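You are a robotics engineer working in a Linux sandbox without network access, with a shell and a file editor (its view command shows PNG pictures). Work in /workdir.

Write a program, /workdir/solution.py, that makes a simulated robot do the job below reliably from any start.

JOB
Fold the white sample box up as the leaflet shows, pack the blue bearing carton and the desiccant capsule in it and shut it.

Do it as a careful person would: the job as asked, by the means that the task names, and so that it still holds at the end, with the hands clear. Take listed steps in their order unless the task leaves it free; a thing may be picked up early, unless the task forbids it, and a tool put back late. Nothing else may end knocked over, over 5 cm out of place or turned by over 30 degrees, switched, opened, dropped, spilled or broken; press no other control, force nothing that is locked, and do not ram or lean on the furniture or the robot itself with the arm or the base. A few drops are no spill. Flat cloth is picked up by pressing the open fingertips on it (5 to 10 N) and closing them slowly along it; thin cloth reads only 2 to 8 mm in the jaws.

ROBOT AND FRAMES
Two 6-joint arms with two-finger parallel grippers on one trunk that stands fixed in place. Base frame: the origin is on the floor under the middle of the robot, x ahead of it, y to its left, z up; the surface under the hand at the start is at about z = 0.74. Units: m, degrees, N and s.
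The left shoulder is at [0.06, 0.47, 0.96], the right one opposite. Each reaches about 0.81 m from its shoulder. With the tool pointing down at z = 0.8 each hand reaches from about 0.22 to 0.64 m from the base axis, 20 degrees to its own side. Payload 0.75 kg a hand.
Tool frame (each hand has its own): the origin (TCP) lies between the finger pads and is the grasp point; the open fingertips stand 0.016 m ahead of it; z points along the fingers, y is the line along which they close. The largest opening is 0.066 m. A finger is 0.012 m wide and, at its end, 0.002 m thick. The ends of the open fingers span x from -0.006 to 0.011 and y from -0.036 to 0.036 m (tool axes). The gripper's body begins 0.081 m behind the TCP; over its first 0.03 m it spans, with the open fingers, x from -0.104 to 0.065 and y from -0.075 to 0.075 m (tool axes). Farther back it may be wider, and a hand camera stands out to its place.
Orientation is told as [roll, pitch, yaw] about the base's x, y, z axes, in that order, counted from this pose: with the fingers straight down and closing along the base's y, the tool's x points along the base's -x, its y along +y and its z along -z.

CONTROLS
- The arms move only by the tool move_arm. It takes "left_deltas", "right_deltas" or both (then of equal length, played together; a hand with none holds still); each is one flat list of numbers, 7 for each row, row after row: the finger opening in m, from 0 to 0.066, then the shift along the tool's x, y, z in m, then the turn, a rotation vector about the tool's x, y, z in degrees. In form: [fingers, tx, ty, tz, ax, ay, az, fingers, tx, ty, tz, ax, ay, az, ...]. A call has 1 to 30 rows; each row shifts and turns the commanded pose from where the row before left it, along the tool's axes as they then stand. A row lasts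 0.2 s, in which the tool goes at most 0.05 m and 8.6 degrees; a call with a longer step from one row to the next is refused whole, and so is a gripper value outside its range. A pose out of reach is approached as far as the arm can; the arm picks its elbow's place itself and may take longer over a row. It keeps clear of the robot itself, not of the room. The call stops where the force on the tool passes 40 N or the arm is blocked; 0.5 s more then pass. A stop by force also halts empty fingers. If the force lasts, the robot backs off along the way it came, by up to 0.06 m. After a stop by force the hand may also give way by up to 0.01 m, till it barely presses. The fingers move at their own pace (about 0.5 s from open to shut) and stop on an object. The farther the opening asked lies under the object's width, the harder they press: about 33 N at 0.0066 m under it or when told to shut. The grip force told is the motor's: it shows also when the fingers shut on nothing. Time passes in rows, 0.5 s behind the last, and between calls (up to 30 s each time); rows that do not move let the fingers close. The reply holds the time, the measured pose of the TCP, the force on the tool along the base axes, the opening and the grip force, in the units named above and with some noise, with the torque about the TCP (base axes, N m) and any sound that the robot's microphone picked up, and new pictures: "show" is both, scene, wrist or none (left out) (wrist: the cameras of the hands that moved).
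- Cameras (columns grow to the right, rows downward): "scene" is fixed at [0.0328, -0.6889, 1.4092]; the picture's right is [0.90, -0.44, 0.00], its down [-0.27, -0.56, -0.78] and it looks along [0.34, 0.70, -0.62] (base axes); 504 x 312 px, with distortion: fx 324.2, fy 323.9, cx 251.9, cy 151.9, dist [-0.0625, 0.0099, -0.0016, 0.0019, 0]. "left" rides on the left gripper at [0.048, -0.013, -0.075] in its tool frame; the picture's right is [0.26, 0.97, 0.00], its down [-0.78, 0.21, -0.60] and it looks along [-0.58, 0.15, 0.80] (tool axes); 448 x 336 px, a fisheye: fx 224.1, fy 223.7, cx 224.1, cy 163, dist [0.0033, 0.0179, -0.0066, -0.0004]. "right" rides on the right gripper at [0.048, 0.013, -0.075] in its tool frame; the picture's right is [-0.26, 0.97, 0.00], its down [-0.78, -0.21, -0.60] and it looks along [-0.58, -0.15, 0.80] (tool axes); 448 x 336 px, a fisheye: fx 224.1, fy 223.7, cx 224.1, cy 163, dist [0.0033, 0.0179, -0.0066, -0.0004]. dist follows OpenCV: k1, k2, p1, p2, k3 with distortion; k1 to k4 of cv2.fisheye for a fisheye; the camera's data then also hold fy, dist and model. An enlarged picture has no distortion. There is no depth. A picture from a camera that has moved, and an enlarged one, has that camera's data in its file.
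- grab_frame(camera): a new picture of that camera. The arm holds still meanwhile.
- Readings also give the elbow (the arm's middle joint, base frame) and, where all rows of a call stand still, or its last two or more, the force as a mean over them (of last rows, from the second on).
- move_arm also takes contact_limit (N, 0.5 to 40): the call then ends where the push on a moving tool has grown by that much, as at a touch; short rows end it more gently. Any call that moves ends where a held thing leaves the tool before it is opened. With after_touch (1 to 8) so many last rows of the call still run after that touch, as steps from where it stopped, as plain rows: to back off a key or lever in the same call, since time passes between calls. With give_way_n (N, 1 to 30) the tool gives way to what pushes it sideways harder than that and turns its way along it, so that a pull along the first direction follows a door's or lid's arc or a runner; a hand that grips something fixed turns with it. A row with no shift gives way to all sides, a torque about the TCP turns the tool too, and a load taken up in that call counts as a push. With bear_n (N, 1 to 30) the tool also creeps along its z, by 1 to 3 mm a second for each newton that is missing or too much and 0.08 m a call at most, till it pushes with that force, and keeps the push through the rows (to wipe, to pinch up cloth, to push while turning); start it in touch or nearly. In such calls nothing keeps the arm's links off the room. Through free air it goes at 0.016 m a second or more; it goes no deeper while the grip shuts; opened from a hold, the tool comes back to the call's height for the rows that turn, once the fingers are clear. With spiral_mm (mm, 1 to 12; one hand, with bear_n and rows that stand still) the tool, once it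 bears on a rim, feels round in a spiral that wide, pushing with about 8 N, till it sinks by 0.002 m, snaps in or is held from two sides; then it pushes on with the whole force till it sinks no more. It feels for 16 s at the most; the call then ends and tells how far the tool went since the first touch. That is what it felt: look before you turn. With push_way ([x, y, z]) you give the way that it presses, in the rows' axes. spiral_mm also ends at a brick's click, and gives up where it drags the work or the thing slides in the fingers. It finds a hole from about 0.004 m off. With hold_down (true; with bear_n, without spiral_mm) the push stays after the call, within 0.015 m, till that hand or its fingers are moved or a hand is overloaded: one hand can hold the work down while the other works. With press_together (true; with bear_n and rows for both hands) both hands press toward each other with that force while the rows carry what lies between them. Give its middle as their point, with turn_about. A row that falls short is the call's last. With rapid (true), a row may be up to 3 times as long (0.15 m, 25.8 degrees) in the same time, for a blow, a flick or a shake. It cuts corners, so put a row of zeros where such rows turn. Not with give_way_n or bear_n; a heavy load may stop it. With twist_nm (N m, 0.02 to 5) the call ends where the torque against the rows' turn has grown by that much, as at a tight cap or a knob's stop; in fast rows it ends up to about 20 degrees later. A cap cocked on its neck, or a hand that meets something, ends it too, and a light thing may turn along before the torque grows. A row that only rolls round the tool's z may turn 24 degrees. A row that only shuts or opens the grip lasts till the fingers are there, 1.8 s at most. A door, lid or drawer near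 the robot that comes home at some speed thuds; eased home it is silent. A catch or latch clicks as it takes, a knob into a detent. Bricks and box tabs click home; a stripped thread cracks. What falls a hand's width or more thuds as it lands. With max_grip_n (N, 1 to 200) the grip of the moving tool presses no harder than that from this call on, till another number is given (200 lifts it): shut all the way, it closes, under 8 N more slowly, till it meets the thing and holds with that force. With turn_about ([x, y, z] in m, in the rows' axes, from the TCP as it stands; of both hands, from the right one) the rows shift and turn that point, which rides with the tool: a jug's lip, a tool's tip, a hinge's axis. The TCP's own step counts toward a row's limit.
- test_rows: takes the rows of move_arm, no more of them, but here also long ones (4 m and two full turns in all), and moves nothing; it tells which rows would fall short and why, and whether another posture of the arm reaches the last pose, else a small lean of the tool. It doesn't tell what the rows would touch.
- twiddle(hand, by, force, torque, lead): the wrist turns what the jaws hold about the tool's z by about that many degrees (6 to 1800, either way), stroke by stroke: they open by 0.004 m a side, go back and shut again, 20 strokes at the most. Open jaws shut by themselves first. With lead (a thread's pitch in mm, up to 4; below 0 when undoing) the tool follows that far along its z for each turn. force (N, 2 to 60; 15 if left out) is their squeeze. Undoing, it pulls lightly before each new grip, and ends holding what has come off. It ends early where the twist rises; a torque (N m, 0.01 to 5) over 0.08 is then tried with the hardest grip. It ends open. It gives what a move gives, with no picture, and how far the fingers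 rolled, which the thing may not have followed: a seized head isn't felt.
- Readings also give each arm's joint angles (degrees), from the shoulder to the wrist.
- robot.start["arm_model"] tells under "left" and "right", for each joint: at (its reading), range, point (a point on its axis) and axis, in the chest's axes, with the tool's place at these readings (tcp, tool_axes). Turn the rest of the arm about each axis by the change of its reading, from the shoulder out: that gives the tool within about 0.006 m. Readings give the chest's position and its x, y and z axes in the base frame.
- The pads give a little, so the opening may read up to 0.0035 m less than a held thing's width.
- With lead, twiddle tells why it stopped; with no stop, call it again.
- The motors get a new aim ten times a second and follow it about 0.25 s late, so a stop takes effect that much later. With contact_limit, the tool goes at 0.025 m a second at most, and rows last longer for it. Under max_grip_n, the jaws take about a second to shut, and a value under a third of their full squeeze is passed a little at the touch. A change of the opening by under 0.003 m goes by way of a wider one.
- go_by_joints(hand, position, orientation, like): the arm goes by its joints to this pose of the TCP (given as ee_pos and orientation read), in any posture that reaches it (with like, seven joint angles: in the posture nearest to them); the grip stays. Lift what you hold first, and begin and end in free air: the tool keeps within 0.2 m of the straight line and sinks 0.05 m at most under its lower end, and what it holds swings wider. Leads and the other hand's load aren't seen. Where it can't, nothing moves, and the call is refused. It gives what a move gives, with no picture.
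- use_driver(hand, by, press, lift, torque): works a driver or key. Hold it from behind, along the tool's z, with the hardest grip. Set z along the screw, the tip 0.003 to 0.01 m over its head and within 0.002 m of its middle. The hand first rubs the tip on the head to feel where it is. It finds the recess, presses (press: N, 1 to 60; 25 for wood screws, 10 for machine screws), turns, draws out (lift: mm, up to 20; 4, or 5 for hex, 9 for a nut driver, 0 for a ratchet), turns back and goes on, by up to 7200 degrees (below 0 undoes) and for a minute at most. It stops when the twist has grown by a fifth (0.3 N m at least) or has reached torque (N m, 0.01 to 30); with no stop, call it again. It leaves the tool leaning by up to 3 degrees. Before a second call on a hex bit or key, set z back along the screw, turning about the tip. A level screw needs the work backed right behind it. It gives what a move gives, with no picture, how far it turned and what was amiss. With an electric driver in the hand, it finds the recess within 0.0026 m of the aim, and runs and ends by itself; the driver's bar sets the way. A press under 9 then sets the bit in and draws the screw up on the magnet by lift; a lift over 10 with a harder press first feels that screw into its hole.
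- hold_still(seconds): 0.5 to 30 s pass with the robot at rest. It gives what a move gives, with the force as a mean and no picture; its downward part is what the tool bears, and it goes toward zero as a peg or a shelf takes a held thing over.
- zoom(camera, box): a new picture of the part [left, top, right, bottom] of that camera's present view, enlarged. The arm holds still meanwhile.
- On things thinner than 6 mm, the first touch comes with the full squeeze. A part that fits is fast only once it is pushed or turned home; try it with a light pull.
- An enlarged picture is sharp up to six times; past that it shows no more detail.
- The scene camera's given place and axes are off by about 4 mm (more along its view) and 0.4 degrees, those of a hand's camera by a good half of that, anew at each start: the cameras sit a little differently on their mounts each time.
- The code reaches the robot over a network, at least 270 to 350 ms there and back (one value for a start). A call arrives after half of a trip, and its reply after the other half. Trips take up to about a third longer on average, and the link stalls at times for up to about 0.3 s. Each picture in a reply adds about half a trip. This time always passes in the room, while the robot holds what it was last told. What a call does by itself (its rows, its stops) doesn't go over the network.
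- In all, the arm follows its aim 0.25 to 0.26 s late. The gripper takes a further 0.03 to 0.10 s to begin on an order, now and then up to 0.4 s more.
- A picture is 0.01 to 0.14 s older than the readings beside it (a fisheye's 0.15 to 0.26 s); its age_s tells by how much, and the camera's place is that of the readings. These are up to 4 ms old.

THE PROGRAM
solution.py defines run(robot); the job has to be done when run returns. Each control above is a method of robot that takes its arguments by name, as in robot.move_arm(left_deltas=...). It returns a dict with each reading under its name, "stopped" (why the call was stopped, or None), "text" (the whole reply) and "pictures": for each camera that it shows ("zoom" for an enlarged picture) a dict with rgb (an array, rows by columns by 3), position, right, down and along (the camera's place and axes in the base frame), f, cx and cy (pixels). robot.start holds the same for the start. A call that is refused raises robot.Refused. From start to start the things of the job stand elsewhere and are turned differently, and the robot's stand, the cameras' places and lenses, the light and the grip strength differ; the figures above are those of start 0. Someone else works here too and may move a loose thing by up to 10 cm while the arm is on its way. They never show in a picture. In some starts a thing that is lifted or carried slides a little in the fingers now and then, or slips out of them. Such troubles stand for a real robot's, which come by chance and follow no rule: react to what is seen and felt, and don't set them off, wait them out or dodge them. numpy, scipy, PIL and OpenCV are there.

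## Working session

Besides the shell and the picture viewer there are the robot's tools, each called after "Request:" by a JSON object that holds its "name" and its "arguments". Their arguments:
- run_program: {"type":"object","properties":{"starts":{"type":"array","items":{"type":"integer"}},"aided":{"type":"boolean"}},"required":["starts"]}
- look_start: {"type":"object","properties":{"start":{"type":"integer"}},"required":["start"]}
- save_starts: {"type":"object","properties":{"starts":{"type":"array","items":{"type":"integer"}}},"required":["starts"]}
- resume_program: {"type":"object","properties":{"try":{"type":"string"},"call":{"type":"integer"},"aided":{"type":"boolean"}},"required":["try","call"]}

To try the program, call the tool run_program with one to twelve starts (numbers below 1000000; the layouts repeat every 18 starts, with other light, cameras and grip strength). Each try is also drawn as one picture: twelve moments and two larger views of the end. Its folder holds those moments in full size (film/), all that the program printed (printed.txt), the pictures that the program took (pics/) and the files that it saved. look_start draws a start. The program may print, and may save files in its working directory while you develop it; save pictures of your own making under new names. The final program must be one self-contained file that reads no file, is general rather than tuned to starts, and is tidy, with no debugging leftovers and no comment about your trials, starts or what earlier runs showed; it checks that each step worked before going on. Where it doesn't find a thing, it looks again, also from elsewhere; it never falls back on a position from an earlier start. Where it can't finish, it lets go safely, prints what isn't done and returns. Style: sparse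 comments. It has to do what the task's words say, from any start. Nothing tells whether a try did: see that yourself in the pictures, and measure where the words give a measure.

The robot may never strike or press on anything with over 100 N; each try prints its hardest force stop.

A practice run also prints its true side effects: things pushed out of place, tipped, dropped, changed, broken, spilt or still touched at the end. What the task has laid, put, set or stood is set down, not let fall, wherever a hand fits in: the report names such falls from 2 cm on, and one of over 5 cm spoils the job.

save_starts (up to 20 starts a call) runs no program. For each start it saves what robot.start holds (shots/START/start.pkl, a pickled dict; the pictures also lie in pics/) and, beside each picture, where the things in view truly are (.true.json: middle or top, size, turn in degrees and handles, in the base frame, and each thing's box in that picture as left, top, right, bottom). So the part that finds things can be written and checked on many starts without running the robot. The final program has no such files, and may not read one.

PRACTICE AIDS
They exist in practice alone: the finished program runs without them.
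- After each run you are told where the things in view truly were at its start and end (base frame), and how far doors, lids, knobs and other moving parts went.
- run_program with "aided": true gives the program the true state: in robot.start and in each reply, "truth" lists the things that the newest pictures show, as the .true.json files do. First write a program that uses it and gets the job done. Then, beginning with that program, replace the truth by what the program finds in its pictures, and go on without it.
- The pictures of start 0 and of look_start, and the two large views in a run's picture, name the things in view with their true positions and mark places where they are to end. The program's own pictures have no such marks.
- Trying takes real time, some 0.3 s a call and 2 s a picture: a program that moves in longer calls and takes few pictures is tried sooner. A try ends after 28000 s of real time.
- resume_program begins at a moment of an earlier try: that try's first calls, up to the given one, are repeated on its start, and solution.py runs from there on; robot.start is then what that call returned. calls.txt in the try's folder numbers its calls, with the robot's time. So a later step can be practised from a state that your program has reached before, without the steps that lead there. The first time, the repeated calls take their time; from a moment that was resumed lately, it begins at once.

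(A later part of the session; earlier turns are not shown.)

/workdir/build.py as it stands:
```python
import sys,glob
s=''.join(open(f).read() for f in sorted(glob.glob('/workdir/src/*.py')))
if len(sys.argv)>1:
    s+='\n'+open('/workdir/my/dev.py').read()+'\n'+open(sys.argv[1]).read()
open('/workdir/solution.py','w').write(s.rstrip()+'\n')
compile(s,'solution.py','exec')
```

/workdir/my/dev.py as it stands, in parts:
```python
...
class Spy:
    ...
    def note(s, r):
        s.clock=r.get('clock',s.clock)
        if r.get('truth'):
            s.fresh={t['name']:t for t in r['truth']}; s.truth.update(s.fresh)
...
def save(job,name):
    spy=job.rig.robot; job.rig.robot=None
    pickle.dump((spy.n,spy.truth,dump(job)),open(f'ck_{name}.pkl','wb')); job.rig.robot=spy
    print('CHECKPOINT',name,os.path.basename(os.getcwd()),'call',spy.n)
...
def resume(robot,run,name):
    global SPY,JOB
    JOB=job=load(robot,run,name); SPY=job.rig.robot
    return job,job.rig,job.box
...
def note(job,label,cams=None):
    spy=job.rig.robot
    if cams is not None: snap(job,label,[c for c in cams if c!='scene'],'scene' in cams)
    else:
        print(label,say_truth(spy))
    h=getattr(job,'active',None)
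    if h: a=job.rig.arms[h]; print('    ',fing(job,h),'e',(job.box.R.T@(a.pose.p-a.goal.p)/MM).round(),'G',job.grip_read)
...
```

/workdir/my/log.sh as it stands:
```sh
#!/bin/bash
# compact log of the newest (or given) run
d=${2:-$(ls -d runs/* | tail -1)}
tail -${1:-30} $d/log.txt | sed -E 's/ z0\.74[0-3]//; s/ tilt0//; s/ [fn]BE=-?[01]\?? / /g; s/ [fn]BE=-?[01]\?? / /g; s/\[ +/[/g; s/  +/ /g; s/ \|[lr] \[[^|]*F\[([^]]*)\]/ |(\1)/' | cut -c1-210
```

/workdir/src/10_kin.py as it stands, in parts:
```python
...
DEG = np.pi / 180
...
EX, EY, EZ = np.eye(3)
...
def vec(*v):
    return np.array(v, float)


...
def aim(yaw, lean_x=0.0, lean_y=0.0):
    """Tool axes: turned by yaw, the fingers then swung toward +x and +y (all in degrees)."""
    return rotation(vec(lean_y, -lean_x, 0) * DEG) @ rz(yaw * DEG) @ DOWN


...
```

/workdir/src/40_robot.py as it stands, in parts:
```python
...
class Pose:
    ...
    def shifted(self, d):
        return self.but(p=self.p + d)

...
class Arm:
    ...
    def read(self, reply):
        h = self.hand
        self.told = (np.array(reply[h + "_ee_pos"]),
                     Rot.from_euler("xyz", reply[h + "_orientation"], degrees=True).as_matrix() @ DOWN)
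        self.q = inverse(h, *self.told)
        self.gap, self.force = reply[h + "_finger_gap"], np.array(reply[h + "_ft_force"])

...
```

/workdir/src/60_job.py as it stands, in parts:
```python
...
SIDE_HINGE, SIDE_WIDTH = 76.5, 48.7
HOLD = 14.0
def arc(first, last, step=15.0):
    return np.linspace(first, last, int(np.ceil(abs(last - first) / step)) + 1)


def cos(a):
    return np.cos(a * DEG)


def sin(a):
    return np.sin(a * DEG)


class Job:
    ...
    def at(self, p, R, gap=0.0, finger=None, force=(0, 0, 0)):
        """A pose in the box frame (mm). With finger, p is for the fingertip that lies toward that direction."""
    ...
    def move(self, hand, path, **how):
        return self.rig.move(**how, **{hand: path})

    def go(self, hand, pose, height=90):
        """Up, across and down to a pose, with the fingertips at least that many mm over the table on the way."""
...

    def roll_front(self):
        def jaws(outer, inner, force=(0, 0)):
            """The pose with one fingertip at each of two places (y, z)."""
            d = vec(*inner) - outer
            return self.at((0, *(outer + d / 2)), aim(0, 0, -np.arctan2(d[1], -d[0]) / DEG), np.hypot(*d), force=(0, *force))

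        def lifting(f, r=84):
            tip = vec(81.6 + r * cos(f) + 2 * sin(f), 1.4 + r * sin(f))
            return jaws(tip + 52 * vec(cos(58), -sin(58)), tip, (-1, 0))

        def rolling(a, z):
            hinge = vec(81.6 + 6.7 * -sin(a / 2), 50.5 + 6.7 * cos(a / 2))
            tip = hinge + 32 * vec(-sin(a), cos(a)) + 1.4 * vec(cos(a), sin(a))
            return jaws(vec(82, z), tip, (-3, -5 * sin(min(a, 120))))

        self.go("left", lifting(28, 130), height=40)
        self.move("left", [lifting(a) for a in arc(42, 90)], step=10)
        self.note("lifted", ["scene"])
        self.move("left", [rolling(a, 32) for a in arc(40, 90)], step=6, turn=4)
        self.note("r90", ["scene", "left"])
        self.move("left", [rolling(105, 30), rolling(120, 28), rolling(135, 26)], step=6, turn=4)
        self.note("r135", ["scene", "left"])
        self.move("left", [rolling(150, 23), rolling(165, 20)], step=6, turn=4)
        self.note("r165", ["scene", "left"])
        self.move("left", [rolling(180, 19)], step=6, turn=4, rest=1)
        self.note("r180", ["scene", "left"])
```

Request:
{"name": "resume_program", "arguments": {"try": "045_start3", "call": 86, "aided": true}}

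```text
start 3: the program ran to its end; ended at 264 s after 24 calls; force stops 0; side effects: sample box is still touched; sample box front is still touched; sample box inner is still touched; picture: runs/046_start3/film.png
truly, at the start (base frame, m): white sample box middle [0.365, -0.04, 0.741], turned -171.0 degrees; blue bearing carton middle [0.42, 0.308, 0.75], turned -102.0 degrees; white sample box inside top [0.365, -0.042, 0.743], turned -171.0 degrees; desiccant capsule middle [0.245, 0.352, 0.75], turned 86.0 degrees; white sample box right side middle [0.265, -0.056, 0.741], turned to -0.0 degrees (shut 90.0, open 0.0); white sample box front wall middle [0.347, 0.065, 0.741], turned to -0.0 degrees (shut 90.0, open 0.0); white sample box left side middle [0.464, -0.023, 0.741], turned to -0.0 degrees (shut 90.0, open 0.0); white sample box wall top middle [0.343, 0.092, 0.741], turned to -0.0 degrees (shut 90.0, open 0.0); white sample box back wall middle [0.382, -0.145, 0.741], turned to -0.0 degrees (shut 90.0, open 0.0); white sample box right front ear middle [0.247, 0.05, 0.741], turned to -0.0 degrees (shut 90.0, open 0.0); white sample box right back ear middle [0.282, -0.161, 0.741], turned to 0.0 degrees (shut 90.0, open 0.0); white sample box inner wall middle [0.338, 0.12, 0.741], turned to 0.0 degrees (shut 90.0, open 0.0); white sample box left front ear middle [0.447, 0.083, 0.741], turned to -0.0 degrees (shut 90.0, open 0.0); white sample box left back ear middle [0.482, -0.128, 0.741], turned to 0.0 degrees (shut 90.0, open 0.0); white sample box lid middle [0.399, -0.244, 0.741], turned to 0.0 degrees (shut 90.0, open 0.0); white sample box right lid wing middle [0.309, -0.262, 0.741], turned to 0.0 degrees (shut 90.0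, open 0.0)
truly, at the end (base frame, m): white sample box middle [0.345, -0.078, 0.741], turned 179.0 degrees; blue bearing carton middle [0.42, 0.308, 0.75], turned -102.0 degrees; white sample box inside top [0.345, -0.079, 0.743], turned 179.0 degrees; desiccant capsule middle [0.245, 0.352, 0.75], turned 86.0 degrees; white sample box wall top middle [0.346, -0.016, 0.79], turned to 12.0 degrees (shut 90.0, open 0.0); white sample box inner wall middle [0.346, -0.022, 0.769], turned to 136.4 degrees (shut 90.0, open 0.0); white sample box front wall middle [0.346, -0.005, 0.764], turned to 112.1 degrees (shut 90.0, open 0.0); white sample box back wall middle [0.344, -0.184, 0.741], turned to 0.2 degrees (shut 90.0, open 0.0); white sample box right front ear middle [0.262, -0.026, 0.766], turned to 164.2 degrees (shut 90.0, open 0.0); white sample box left front ear middle [0.429, -0.029, 0.766], turned to 164.7 degrees (shut 90.0, open 0.0); white sample box left side middle [0.435, -0.079, 0.762], turned to 56.5 degrees (shut 90.0, open 0.0); white sample box left back ear middle [0.434, -0.184, 0.761], turned to -1.3 degrees (shut 90.0, open 0.0); white sample box right side middle [0.255, -0.076, 0.762], turned to 54.8 degrees (shut 90.0, open 0.0); white sample box right back ear middle [0.253, -0.182, 0.761], turned to 0.3 degrees (shut 90.0, open 0.0); white sample box lid middle [0.343, -0.285, 0.742], turned to -0.2 degrees (shut 90.0, open 0.0); white sample box left lid wing middle [0.433, -0.289, 0.742], turned to 0.2 degrees (shut 90.0, open 0.0)
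truly, parts that move: white sample box right side turns from 90 (shut) to 0 (open) degrees: -0 at the start, -0 to 91.9 on the way, 54.8 at the end; white sample box front wall turns from 90 (shut) to 0 (open) degrees: -0 at the start, -0 to 112.3 on the way, 112.1 at the end; white sample box left side turns from 90 (shut) to 0 (open) degrees: -0 at the start, -0 to 92 on the way, 56.5 at the end; white sample box wall top turns from 90 (shut) to 0 (open) degrees: -0 at the start, -0 to 26.3 on the way, 12 at the end; white sample box back wall turns from 90 (shut) to 0 (open) degrees: -0 at the start, -0 to 0.2 on the way, 0.2 at the end; white sample box right front ear turns from 90 (shut) to 0 (open) degrees: -0 at the start, -0 to 167.8 on the way, 164.2 at the end; white sample box right back ear turns from 90 (shut) to 0 (open) degrees: 0 at the start, 0 to 0.3 on the way, 0.3 at the end; white sample box inner wall turns from 90 (shut) to 0 (open) degrees: 0 at the start, 0 to 136.4 on the way, 136.4 at the end
prised [89|228s] box 0.345 -0.077 z0.741 -0.6 tilt0 T=3 I=15 far=70 fFE=81 fBE=-1 near=62 nFE=86
     l+[ -9.4 146.2  48.3] -[-9.6 81.9 62.1] lean[ -0.3 -12.1] g65.7 F[-7. 11.  2.] e [ -9. -13.   5.] G 0.0
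CHECKPOINT prised 046_start3 call 90
under [92|237s] box 0.345 -0.077 z0.741 -0.6 tilt0 F=10 T=9 I=20 far=70 fFE=81 fBE=-1 near=62 nFE=86
     l+[  3.8 153.2  21.5] -[  3.9 115.2  75.1] lean[  0.6 -54.7] g65.7 F[ -0.   4. -10.] e [ 4. -1.  2.] G 0.0
90 [93|240s] box 0.345 -0.077 z0.741 -0.6 tilt0 F=90 T=10 I=21 far=68 fFE=94 fBE=-1 near=62 nFE=96
     l+[ 4.8 77.5 65.8] -[  5.   39.4 119.2] lean[  0.9 -54.5] g65.6 F[-5. 10.  6.] e [5. 0. 5.] G 0.0
front [95|244s] box 0.345 -0.077 z0.741 -0.6 tilt0 F=43 T=6 I=17 far=68 fFE=81 fBE=-1 near=62 nFE=86
     l+[  1.8 207.8  60.9] -[  1.6 169.6 114.3] lean[  0.5 -54.4] g65.7 F[ 7. -7. -8.] e [ 2. -0.  0.] G 0.0
CHECKPOINT front 046_start3 call 95
lifted [98|250s] box 0.345 -0.077 z0.741 -0.6 tilt0 F=79 T=9 I=21 far=68 fFE=85 fBE=-1 near=62 nFE=86
     l+[  2.9 111.9  41. ] -[ 2.8 84.4 85.3] lean[  0.6 -58.2] g52.2 F[-7.  7.  6.] e [ 3.  1. -0.] G 0.0
r90 [101|254s] box 0.345 -0.077 z0.741 -0.6 tilt0 F=104 T=23 I=42 far=67 fFE=136 fBE=-1 near=66 nFE=136
     l+[-0.7 78.4 35.8] -[-0.3 40.7 61.4] lean[  0.4 -34.1] g45.6 F[-3.  6. 11.] e [-1. -4.  4.] G 2.9
r135 [104|258s] box 0.345 -0.077 z0.741 -0.6 tilt0 F=112 T=26 I=93 far=57 fFE=168 fBE=-1 near=57 nFE=168
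     l+[-3.  74.5 27.8] -[-2.8 43.6 34.1] lean[  0.2 -11.6] g31.6 F[-5.  9.  6.] e [-3. -8.  2.] G 2.1
r165 [107|261s] box 0.345 -0.078 z0.741 -0.6 tilt0 F=112 T=16 I=129 far=57 fFE=166 fBE=-1 near=56 nFE=166
     l+[-3.  72.4 27.7] -[-3.  53.3 29.4] lean[ 0.3 -5. ] g19.2 F[-6. 11. 13.] e [ -3. -11.   8.] G 15.0
r180 [110|263s] box 0.345 -0.078 z0.741 -0.6 tilt0 F=112 T=12 I=136 far=56 fFE=165 fBE=-1 near=55 nFE=164
     l+[-3.  71.6 29.7] -[-3.1 54.9 29.5] lean[0.4 0.5] g16.7 F[-7. 11. 15.] e [ -3. -14.  11.] G 22.1
CHECKPOINT roll 046_start3 call 110
```

```bash
cd /workdir; my/log.sh 16
```

```text
prise_front>go [87|221s] box 0.344 -0.076 -0.6 far=70 fFE=81 near=62 nFE=86 |l*[0 158 22] e[0 -3 1] g66 F[2 -2 4] |(-1 1 20) 
prise_front [88|223s] box 0.344 -0.076 -0.6 far=70 fFE=81 near=62 nFE=86 |l*[-1 153 6] e[-1 -1 1] g66 F[-8 16 6] |(-0 0 21) 
prise_front [89|228s] box 0.345 -0.077 -0.6 T=3 I=15 far=70 fFE=81 near=62 nFE=86 |l*[-9 114 55] e[-9 -13 5] g66 F[-7 11 2] |(-1 -1 22) 
prise_front [90|230s] box 0.345 -0.077 -0.6 T=3 I=15 far=70 fFE=81 near=62 nFE=86 |l*[0 177 36] e[0 -1 1] g66 F[9 -11 -5] |(-0 -1 22) 
raise_front>go [91|233s] box 0.345 -0.077 -0.6 T=3 I=15 far=70 fFE=81 near=62 nFE=86 |l*[3 190 41] e[3 -3 3] g66 F[2 -2 3] |(-2 -1 21) 
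raise_front [92|237s] box 0.345 -0.077 -0.6 F=10 T=9 I=20 far=70 fFE=81 near=62 nFE=86 |l*[4 134 48] e[4 -1 2] g66 F[-0 4 -10] |(-1 0 22) 
raise_front [93|240s] box 0.345 -0.077 -0.6 F=90 T=10 I=21 far=68 fFE=94 near=62 nFE=96 |l*[5 58 93] e[5 0 5] g66 F[-5 10 6] |(-1 -0 22) 
raise_front [94|244s] box 0.345 -0.077 -0.6 F=43 T=6 I=17 far=68 fFE=81 near=62 nFE=86 |l*[2 189 88] e[2 -0 0] g66 F[7 -7 -8] |(-1 0 22) 
roll_front>go [96|246s] box 0.345 -0.077 -0.6 F=43 T=6 I=17 far=68 fFE=81 near=62 nFE=86 |l*[0 208 44] e[0 -3 4] g52 F[3 -1 4] |(-2 -0 22) 
roll_front [97|250s] box 0.345 -0.077 -0.6 F=79 T=9 I=21 far=68 fFE=85 near=62 nFE=86 |l*[3 98 63] e[3 1 -0] g52 F[-7 7 6] |(-2 -0 21) 
roll_front [99|254s] box 0.345 -0.077 -0.6 F=104 T=23 I=42 far=67 fFE=135 near=67 nFE=139 |l*[-1 60 49] e[-1 -4 4] g46 F[-3 6 11] |(-1 -0 21) 
roll_front [102|258s] box 0.345 -0.077 -0.6 F=111 T=26 I=93 far=57 fFE=168 near=57 nFE=168 |l*[-3 59 31] e[-3 -8 2] g32 F[-5 9 6] |(-1 -1 22) 
roll_front [105|261s] box 0.345 -0.078 -0.6 F=112 T=16 I=129 far=57 fFE=166 near=56 nFE=166 |l*[-3 63 29] e[-3 -11 8] g19 F[-6 11 13] |(-1 0 21) 
roll_front [108|263s] box 0.345 -0.078 -0.6 F=112 T=12 I=136 far=56 fFE=165 near=55 nFE=164 |l*[-3 63 30] e[-3 -14 11] g17 F[-7 11 15] |(-1 0 22) 
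```

View /workdir/my/sheet.png

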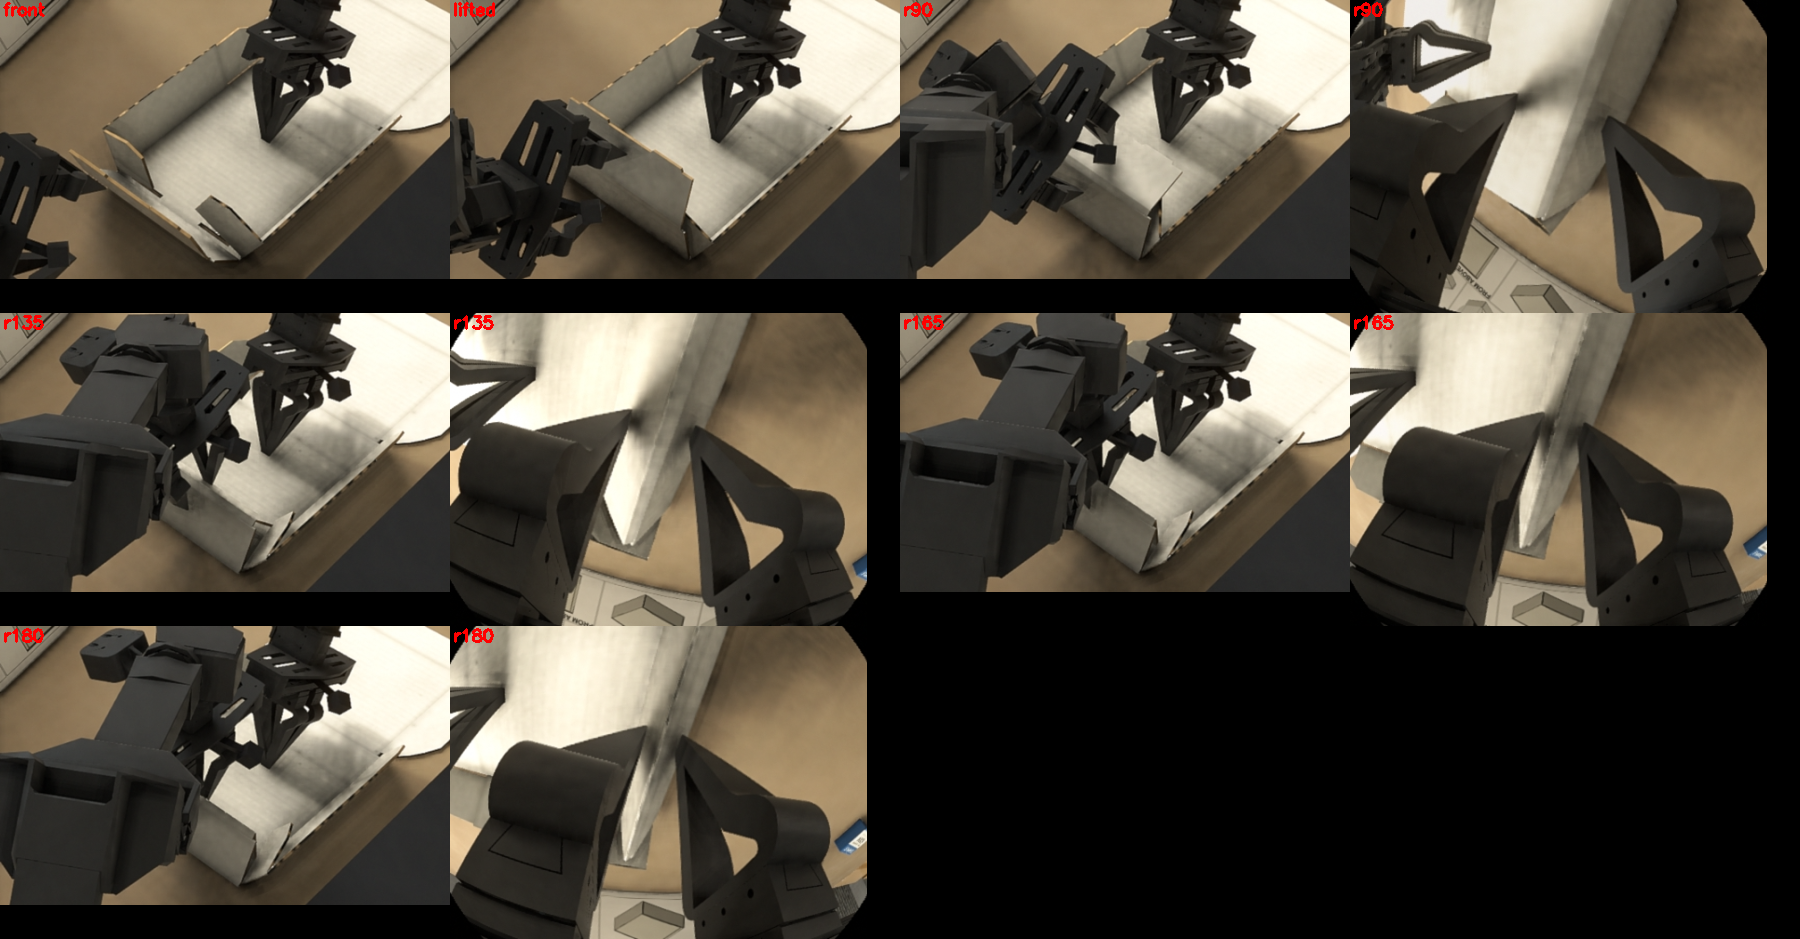

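```bash
cd /workdir
python3 - <<'E'
s=open('src/60_job.py').read()
i=s.index('    def roll_front')
s=s[:i]+'''    def clamp_side(self):
        """Presses the floor with one finger and draws the near side upright with the other, as a stop for the front wall."""
        def pose(gap, z=3, press=0.0):
            return self.at((-45, -45, z), aim(-90, -6, 10), gap, EX, (0, 0, -press))

        self.go("right", pose(66, 55), height=80)
        self.move("right", [pose(66, 15), pose(66), pose(66, 3, HOLD)], step=8)
        self.move("right", [pose(gap, 3, HOLD) for gap in arc(60, 32, 5)], rest=1)

    def roll_front(self):
        def jaws(outer, inner, force=(0, 0)):
            """The pose with one fingertip at each of two places (y, z)."""
            d = vec(*inner) - outer
            return self.at((-15, *(outer + d / 2)), aim(0, 0, -np.arctan2(d[1], -d[0]) / DEG), np.hypot(*d), force=(0, *force))

        def lifting(f, r=84):
            tip = vec(81.6 + r * cos(f) + 2 * sin(f), 1.4 + r * sin(f))
            return jaws(tip + 52 * vec(cos(58), -sin(58)), tip, (-1, 0))

        def rolling(a, z):
            hinge = vec(81.6 + 6.7 * -sin(a / 2), 50.5 + 6.7 * cos(a / 2))
            tip = hinge + 32 * vec(-sin(a), cos(a)) + 1.4 * vec(cos(a), sin(a))
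            return jaws(vec(83, z), tip, (-3 * max(cos(a), 0), -5 * sin(min(a, 120))))

        self.go("left", lifting(28, 130), height=40)
        self.move("left", [lifting(a) for a in arc(42, 90)], step=10)
        self.move("left", [rolling(a, 32) for a in arc(40, 60)], step=6, turn=4)
        self.note("r60", ["scene", "left"])
        self.move("left", [rolling(a, 32) for a in arc(75, 90)], step=6, turn=4)
        self.note("r90", ["scene", "left"])
        self.move("left", [rolling(105, 30), rolling(120, 28), rolling(135, 26)], step=6, turn=4)
        self.note("r135", ["scene", "left"])
        self.move("left", [rolling(150, 23), rolling(165, 20)], step=6, turn=4)
        self.note("r165", ["scene", "left"])
        self.move("left", [rolling(180, 19)], step=6, turn=4, rest=1)
        self.note("r180", ["scene", "left"])
'''
open('src/60_job.py','w').write(s)
E
cat > my/e2.py <<'E'
def experiment(robot):
    job,rig,box=resume(robot,'046','front'); job.look()
    job.clamp_side(); job.note('clamp',['scene']); job.look(); save(job,'clamp')
    job.roll_front()
    save(job,'roll')
E
python3 build.py my/e2.py; LIM=15 LX=.4925 python3 my/mock.py 3
```

```text
CHECKPOINT clamp mock call 98
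  ! _mv:923<roll_front:784 box=4(l:root+ b:inner)
  ! _mv:923<roll_front:786 box=-12(l:root+ b:inner)
  ! _mv:923<roll_front:788 box=-2(l:root+ b:inner)
  ! _mv:923<roll_front:790 hands=6(l:rail r:lens)
  ! _mv:923<roll_front:792 hands=-0(l:rail r:lens)
CHECKPOINT roll mock call 105
clock 26
```

```bash
cd /workdir; sed -i 's/self.at((-45, -45, z), aim(-90, -6, 10)/self.at((-45, -48, z), aim(-90, -6, 22)/' src/60_job.py; python3 build.py my/e2.py; LIM=18 LX=.4925 python3 my/mock.py 3
```

```text
CHECKPOINT clamp mock call 98
  ! _mv:923<roll_front:784 box=4(l:root+ b:inner)
  ! _mv:923<roll_front:786 box=-12(l:root+ b:inner)
  ! _mv:923<roll_front:788 box=-2(l:root+ b:inner)
  ! _mv:923<roll_front:792 joint=13(left q2)
CHECKPOINT roll mock call 105
clock 26
```

Request:
{"name": "resume_program", "arguments": {"try": "046_start3", "call": 95, "aided": true}}

```text
start 3: the program ran to its end; ended at 270 s after 13 calls; force stops 1, the hardest at 40 N; side effects: sample box is still touched; sample box front is still touched; sample box inner is still touched; sample box right back ear is still touched; picture: runs/047_start3/film.png
truly, at the start (base frame, m): white sample box middle [0.365, -0.04, 0.741], turned -171.0 degrees; blue bearing carton middle [0.42, 0.308, 0.75], turned -102.0 degrees; white sample box inside top [0.365, -0.042, 0.743], turned -171.0 degrees; desiccant capsule middle [0.245, 0.352, 0.75], turned 86.0 degrees; white sample box right side middle [0.265, -0.056, 0.741], turned to -0.0 degrees (shut 90.0, open 0.0); white sample box front wall middle [0.347, 0.065, 0.741], turned to -0.0 degrees (shut 90.0, open 0.0); white sample box left side middle [0.464, -0.023, 0.741], turned to -0.0 degrees (shut 90.0,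 open 0.0); white sample box wall top middle [0.343, 0.092, 0.741], turned to -0.0 degrees (shut 90.0, open 0.0); white sample box back wall middle [0.382, -0.145, 0.741], turned to -0.0 degrees (shut 90.0, open 0.0); white sample box right front ear middle [0.247, 0.05, 0.741], turned to -0.0 degrees (shut 90.0, open 0.0); white sample box right back ear middle [0.282, -0.161, 0.741], turned to 0.0 degrees (shut 90.0, open 0.0); white sample box inner wall middle [0.338, 0.12, 0.741], turned to 0.0 degrees (shut 90.0, open 0.0); white sample box left front ear middle [0.447, 0.083, 0.741], turned to -0.0 degrees (shut 90.0, open 0.0); white sample box left back ear middle [0.482, -0.128, 0.741], turned to 0.0 degrees (shut 90.0, open 0.0); white sample box lid middle [0.399, -0.244, 0.741], turned to 0.0 degrees (shut 90.0, open 0.0); white sample box right lid wing middle [0.309, -0.262, 0.741], turned to 0.0 degrees (shut 90.0, open 0.0)
truly, at the end (base frame, m): white sample box middle [0.347, -0.074, 0.741], turned 179.0 degrees; blue bearing carton middle [0.42, 0.308, 0.75], turned -102.0 degrees; white sample box inside top [0.347, -0.076, 0.743], turned 179.0 degrees; white sample box wall top middle [0.348, 0.003, 0.793], turned to 46.8 degrees (shut 90.0, open 0.0); white sample box inner wall middle [0.348, -0.023, 0.793], turned to 45.8 degrees (shut 90.0, open 0.0); white sample box front wall middle [0.348, 0.007, 0.766], turned to 91.3 degrees (shut 90.0, open 0.0); white sample box right back ear middle [0.269, -0.179, 0.766], turned to 2.0 degrees (shut 90.0, open 0.0); white sample box right front ear middle [0.298, -0.006, 0.767], turned to 111.6 degrees (shut 90.0, open 0.0); white sample box right side middle [0.27, -0.073, 0.766], turned to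 88.7 degrees (shut 90.0, open 0.0); white sample box back wall middle [0.345, -0.181, 0.742], turned to 0.1 degrees (shut 90.0, open 0.0); white sample box left side middle [0.427, -0.076, 0.766], turned to 82.9 degrees (shut 90.0, open 0.0); white sample box left back ear middle [0.425, -0.182, 0.766], turned to -1.3 degrees (shut 90.0, open 0.0); white sample box right lid wing middle [0.253, -0.283, 0.742], turned to 0.2 degrees (shut 90.0, open 0.0); white sample box lid middle [0.344, -0.282, 0.742], turned to -0.2 degrees (shut 90.0, open 0.0); white sample box left lid wing middle [0.434, -0.286, 0.742], turned to 0.2 degrees (shut 90.0, open 0.0); white sample box lid flap middle [0.342, -0.378, 0.742], turned to 0.0 degrees (shut 90.0, open 0.0)
truly, parts that move: white sample box right side turns from 90 (shut) to 0 (open) degrees: -0 at the start, -0 to 89.1 on the way, 88.7 at the end; white sample box front wall turns from 90 (shut) to 0 (open) degrees: -0 at the start, -0 to 92.4 on the way, 91.3 at the end; white sample box left side turns from 90 (shut) to 0 (open) degrees: -0 at the start, -0 to 82.9 on the way, 82.9 at the end; white sample box wall top turns from 90 (shut) to 0 (open) degrees: -0 at the start, -0 to 46.8 on the way, 46.8 at the end; white sample box back wall turns from 90 (shut) to 0 (open) degrees: -0 at the start, -0 to 0.3 on the way, 0.1 at the end; white sample box right front ear turns from 90 (shut) to 0 (open) degrees: -0 at the start, -0 to 149.5 on the way, 111.6 at the end; white sample box right back ear turns from 90 (shut) to 0 (open) degrees: 0 at the start, 0 to 2.5 on the way, 2 at the end; white sample box inner wall turns from 90 (shut) to 0 (open) degrees: 0 at the start, 0 to 45.8 on the way, 45.8 at the end
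clamp [99|255s] box 0.346 -0.075 z0.741 -1.1 tilt0 F=42 T=6 I=17 far=68 fFE=81 fBE=-1 near=89 nFE=86 nBE=2
     r+[-46.7 -47.6   4.8] -[-77.9 -49.5   7.6] lean[-6.1 21.2] g31.4 F[-9. -8. 31.] e [-1. -0.  2.] G 0.0
CHECKPOINT clamp 047_start3 call 99
r60 [104|264s] box 0.346 -0.074 z0.741 -0.6 tilt0 F=91 T=24 I=41 far=70 fFE=105 fBE=-1 near=89 nFE=93 nBE=2
     l+[-12.   87.9  27.4] -[-12.4  55.3  68.8] lean[  0.1 -51.8] g52.7 F[-2.  5. -2.] e [ 3.  4. -5.] G 1.4
r90 [107|267s] box 0.346 -0.074 z0.741 -0.6 tilt0 F=92 T=40 I=43 far=78 fFE=118 fBE=-1 near=89 nFE=150 nBE=2
     l+[-11.2  87.8  33.6] -[-11.7  48.7  58.7] lean[ -0.  -32.6] g46.5 F[-9. 15. 18.] e [4. 4. 2.] G 1.5
move:579 < move:627 < _mv:923 < roll_front:788 < experiment:944 < run:887 Trouble('stopped in row 6 (left hand): the force on the tool passed its limit at 40 N (the readings are from after the stop); the commanded pose is now the measured one')
```

```bash
cd /workdir; my/log.sh 16; grep -i -E "click|sound|heard" runs/047*/text.txt | head
```

```text
clamp_side>go [96|250s] box 0.345 -0.076 -1.1 F=43 T=6 I=17 far=68 fFE=81 near=62 nFE=86 |(5 -5 -8) |r*[-77 -48 61] e[0 1 3] g66 F[2 -0 4] 
clamp_side [97|253s] box 0.346 -0.075 -1.1 F=42 T=6 I=17 far=68 fFE=81 near=62 nFE=86 |(5 -3 -7) |r*[-78 -50 7] e[-0 -1 1] g65 F[-8 -7 28] 
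clamp_side [98|255s] box 0.346 -0.075 -1.1 F=42 T=6 I=17 far=68 fFE=81 near=89 nFE=86 nBE=2 |(4 -3 -6) |r*[-62 -49 6] e[-1 -0 2] g31 F[-9 -8 31] 
roll_front>go [100|257s] box 0.346 -0.075 -0.6 F=42 T=6 I=17 far=68 fFE=81 near=89 nFE=86 nBE=2 |l*[-15 207 45] e[-0 -4 4] g52 F[3 -2 4] |(-8 -9 32) 
roll_front [101|261s] box 0.346 -0.074 -0.6 F=81 T=8 I=20 far=68 fFE=86 near=89 nFE=89 nBE=2 |l*[-13 97 63] e[2 -0 0] g52 F[-7 8 5] |(-7 -8 31) 
roll_front [102|264s] box 0.346 -0.074 -0.6 F=91 T=24 I=41 far=70 fFE=105 near=89 nFE=92 nBE=2 |l*[-12 72 48] e[3 4 -5] g53 F[-2 5 -2] |(-7 -8 32) 
roll_front [105|267s] box 0.346 -0.074 -0.6 F=92 T=39 I=43 far=77 fFE=118 near=89 nFE=149 nBE=2 |l*[-11 68 46] e[4 4 2] g46 F[-9 15 18] |(-8 -7 30) 
roll_front [108|270s] box 0.347 -0.074 -1.1 F=91 T=47 I=46 far=83 fFE=116 near=89 nFE=115 nBE=2 |l*[-9 64 49] e[6 -3 20] g40 F[5 -8 1] |(2 3 2) stopped in row 6 (left hand): the force on the tool passed its lim
```

View /workdir/my/sheet.png

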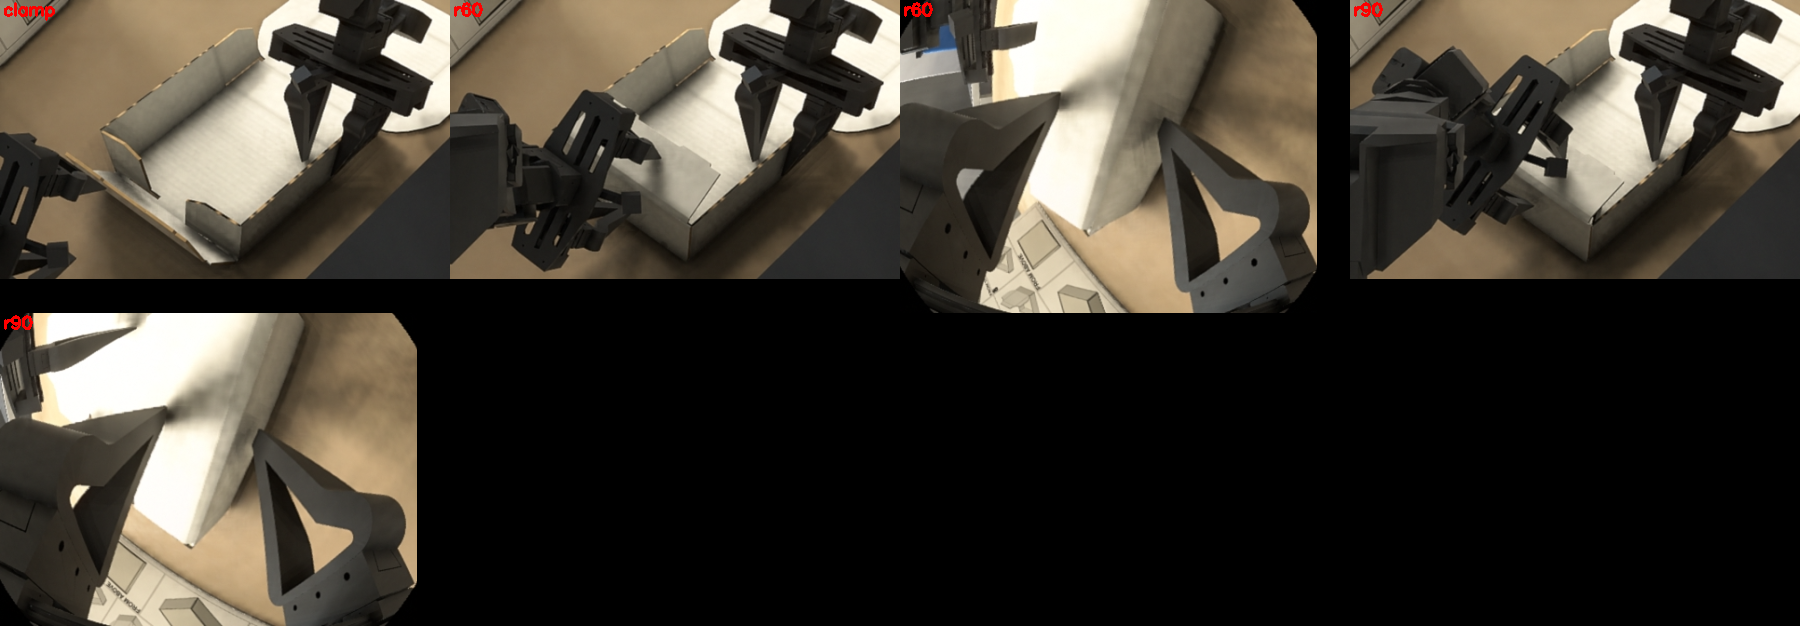

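```bash
cd /workdir
cat > my/e3.py <<'E'
def experiment(robot):
    job,rig,box=resume(robot,'040','far'); job.look(); s=1
    def face(a,push,gap=30):
        return job.at((s*(SIDE_HINGE+40*cos(a)+1.4*sin(a)),-5,1.4+40*sin(a)-1.4*cos(a)),aim(-90,-s*np.interp(a,[120,160],[12,0]),10),gap,s*EX,(-s*push*sin(a),0,push*cos(a)))
    for top,push in ((138,3),(150,8),(160,14),(172,19)):
        job.move('right',[face(58,0).shifted(EZ*.02),face(58,0)]+[face(a,3) for a in arc(75,135)]+[face(top,push)],step=8,rest=2); job.note(f'{top} {push}')
        job.move('right',[face(a,0) for a in arc(130,58,20)],step=12); job.note('free')
E
python3 build.py my/e3.py; LIM=12 LX=.4925 python3 my/mock.py 3
```

```text
clock 32
```

Request:
{"name": "resume_program", "arguments": {"try": "040_start3", "call": 67, "aided": true}}

```text
start 3: the program ran to its end; ended at 198 s after 8 calls; force stops 0; side effects: sample box is still touched; picture: runs/048_start3/film.png
truly, at the start (base frame, m): white sample box middle [0.365, -0.04, 0.741], turned -171.0 degrees; blue bearing carton middle [0.42, 0.308, 0.75], turned -102.0 degrees; white sample box inside top [0.365, -0.042, 0.743], turned -171.0 degrees; desiccant capsule middle [0.245, 0.352, 0.75], turned 86.0 degrees; white sample box right side middle [0.265, -0.056, 0.741], turned to -0.0 degrees (shut 90.0, open 0.0); white sample box front wall middle [0.347, 0.065, 0.741], turned to -0.0 degrees (shut 90.0, open 0.0); white sample box left side middle [0.464, -0.023, 0.741], turned to -0.0 degrees (shut 90.0, open 0.0); white sample box wall top middle [0.343, 0.092, 0.741], turned to -0.0 degrees (shut 90.0, open 0.0); white sample box back wall middle [0.382, -0.145, 0.741], turned to -0.0 degrees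 (shut 90.0, open 0.0); white sample box right front ear middle [0.247, 0.05, 0.741], turned to -0.0 degrees (shut 90.0, open 0.0); white sample box right back ear middle [0.282, -0.161, 0.741], turned to 0.0 degrees (shut 90.0, open 0.0); white sample box inner wall middle [0.338, 0.12, 0.741], turned to 0.0 degrees (shut 90.0, open 0.0); white sample box left front ear middle [0.447, 0.083, 0.741], turned to -0.0 degrees (shut 90.0, open 0.0); white sample box left back ear middle [0.482, -0.128, 0.741], turned to 0.0 degrees (shut 90.0, open 0.0); white sample box lid middle [0.399, -0.244, 0.741], turned to 0.0 degrees (shut 90.0, open 0.0); white sample box right lid wing middle [0.309, -0.262, 0.741], turned to 0.0 degrees (shut 90.0, open 0.0)
truly, at the end (base frame, m): white sample box middle [0.343, -0.077, 0.741], turned 179.0 degrees; blue bearing carton middle [0.42, 0.308, 0.75], turned -102.0 degrees; white sample box inside top [0.343, -0.078, 0.743], turned 179.0 degrees; white sample box left side middle [0.419, -0.078, 0.766], turned to 90.1 degrees (shut 90.0, open 0.0); white sample box front wall middle [0.345, 0.029, 0.742], turned to 0.0 degrees (shut 90.0, open 0.0); white sample box right side middle [0.254, -0.075, 0.763], turned to 61.4 degrees (shut 90.0, open 0.0); white sample box left back ear middle [0.434, -0.179, 0.766], turned to -37.9 degrees (shut 90.0, open 0.0); white sample box right front ear middle [0.257, 0.032, 0.763], turned to 0.1 degrees (shut 90.0, open 0.0); white sample box wall top middle [0.345, 0.057, 0.742], turned to 0.7 degrees (shut 90.0, open 0.0); white sample box left front ear middle [0.439, 0.023, 0.766], turned to -37.8 degrees (shut 90.0, open 0.0); white sample box inner wall middle [0.346, 0.085, 0.742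], turned to -0.0 degrees (shut 90.0, open 0.0); white sample box back wall middle [0.34, -0.183, 0.742], turned to 0.1 degrees (shut 90.0, open 0.0); white sample box right back ear middle [0.252, -0.181, 0.763], turned to 0.3 degrees (shut 90.0, open 0.0); white sample box left lid wing middle [0.429, -0.289, 0.742], turned to 0.2 degrees (shut 90.0, open 0.0); white sample box lid middle [0.338, -0.284, 0.742], turned to -0.1 degrees (shut 90.0, open 0.0); white sample box right lid wing middle [0.247, -0.285, 0.742], turned to 0.3 degrees (shut 90.0, open 0.0)
truly, parts that move: white sample box right side turns from 90 (shut) to 0 (open) degrees: -0 at the start, -0 to 61.4 on the way, 61.4 at the end; white sample box front wall turns from 90 (shut) to 0 (open) degrees: -0 at the start, -0 to -0 on the way, 0 at the end; white sample box left side turns from 90 (shut) to 0 (open) degrees: -0 at the start, -0 to 160.7 on the way, 90.1 at the end; white sample box wall top turns from 90 (shut) to 0 (open) degrees: -0 at the start, -0 to 0.8 on the way, 0.7 at the end; white sample box back wall turns from 90 (shut) to 0 (open) degrees: -0 at the start, -0 to 0.1 on the way, 0.1 at the end; white sample box right front ear turns from 90 (shut) to 0 (open) degrees: -0 at the start, -0 to 0.1 on the way, 0.1 at the end; white sample box right back ear turns from 90 (shut) to 0 (open) degrees: 0 at the start, 0 to 0.3 on the way, 0.3 at the end; white sample box inner wall turns from 90 (shut) to 0 (open) degrees: 0 at the start, 0 to 0 on the way, -0 at the end
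138 3 [68|170s] box 0.343 -0.076 z0.741 -0.6 tilt0 far=136 fFE=-3 fBE=-3 near=61
     r+[49.7 -2.6 30.8] -[19.3 -3.2 34.3] lean[-6.6 10.2] g30.6 F[14. 10. -2.] e [2. 2. 2.] G 1.5
free [69|173s] box 0.343 -0.076 z0.741 -0.6 tilt0 far=75 fFE=-1 fBE=-1 near=61
     r+[99.4 -3.7 34.5] -[70.2 -4.2 40.7] lean[-11.9   9.9] g29.8 F[-13.  -9.   2.] e [ 1.  1. -0.] G 0.0
150 8 [70|178s] box 0.343 -0.076 z0.741 -0.6 tilt0 far=142 fFE=-16 fBE=-16 near=61
     r+[45.7 -2.4 28.3] -[14.2 -2.9 29.7] lean[-2.7 10.5] g31.5 F[15.  8.  6.] e [2. 2. 6.] G 4.2
free [71|181s] box 0.343 -0.076 z0.741 -1.1 tilt0 far=80 fFE=-4 fBE=-4 near=61
     r+[97.8 -4.1 34.2] -[68.6 -4.6 40.3] lean[-11.9   9.7] g29.8 F[-13. -11.   3.] e [-1.  1. -0.] G 0.1
160 14 [72|186s] box 0.343 -0.077 z0.741 -1.1 tilt0 far=148 fFE=-28 fBE=-28 near=61
     r+[42.9 -2.7 25.4] -[10.5 -3.4 25. ] lean[ 0.5 10.3] g32.4 F[16.  9. 13.] e [2. 2. 9.] G 6.3
free [73|189s] box 0.343 -0.077 z0.741 -1.1 tilt0 far=84 fFE=-18 fBE=-18 near=61
     r+[100.   -3.2  35.5] -[70.5 -3.8 41.7] lean[-12.   10.1] g30.1 F[-13. -10.   2.] e [1. 2. 1.] G 0.0
172 19 [74|194s] box 0.343 -0.077 z0.741 -1.1 tilt0 far=161 fFE=-77 fBE=-76 near=61
     r+[38.3 -0.7 16.9] -[ 6.7 -1.8 16.2] lean[ 0.9 10. ] g31.6 F[ 9.  9. 20.] e [0. 4. 8.] G 3.8
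free [75|198s] box 0.343 -0.077 z0.741 -1.1 tilt0 far=90 fFE=-38 fBE=-38 near=61
     r+[99.4 -3.6 34.9] -[70.  -4.1 41.1] lean[-11.9   9.9] g30.1 F[-13. -10.   2.] e [0. 1. 0.] G 0.1
```

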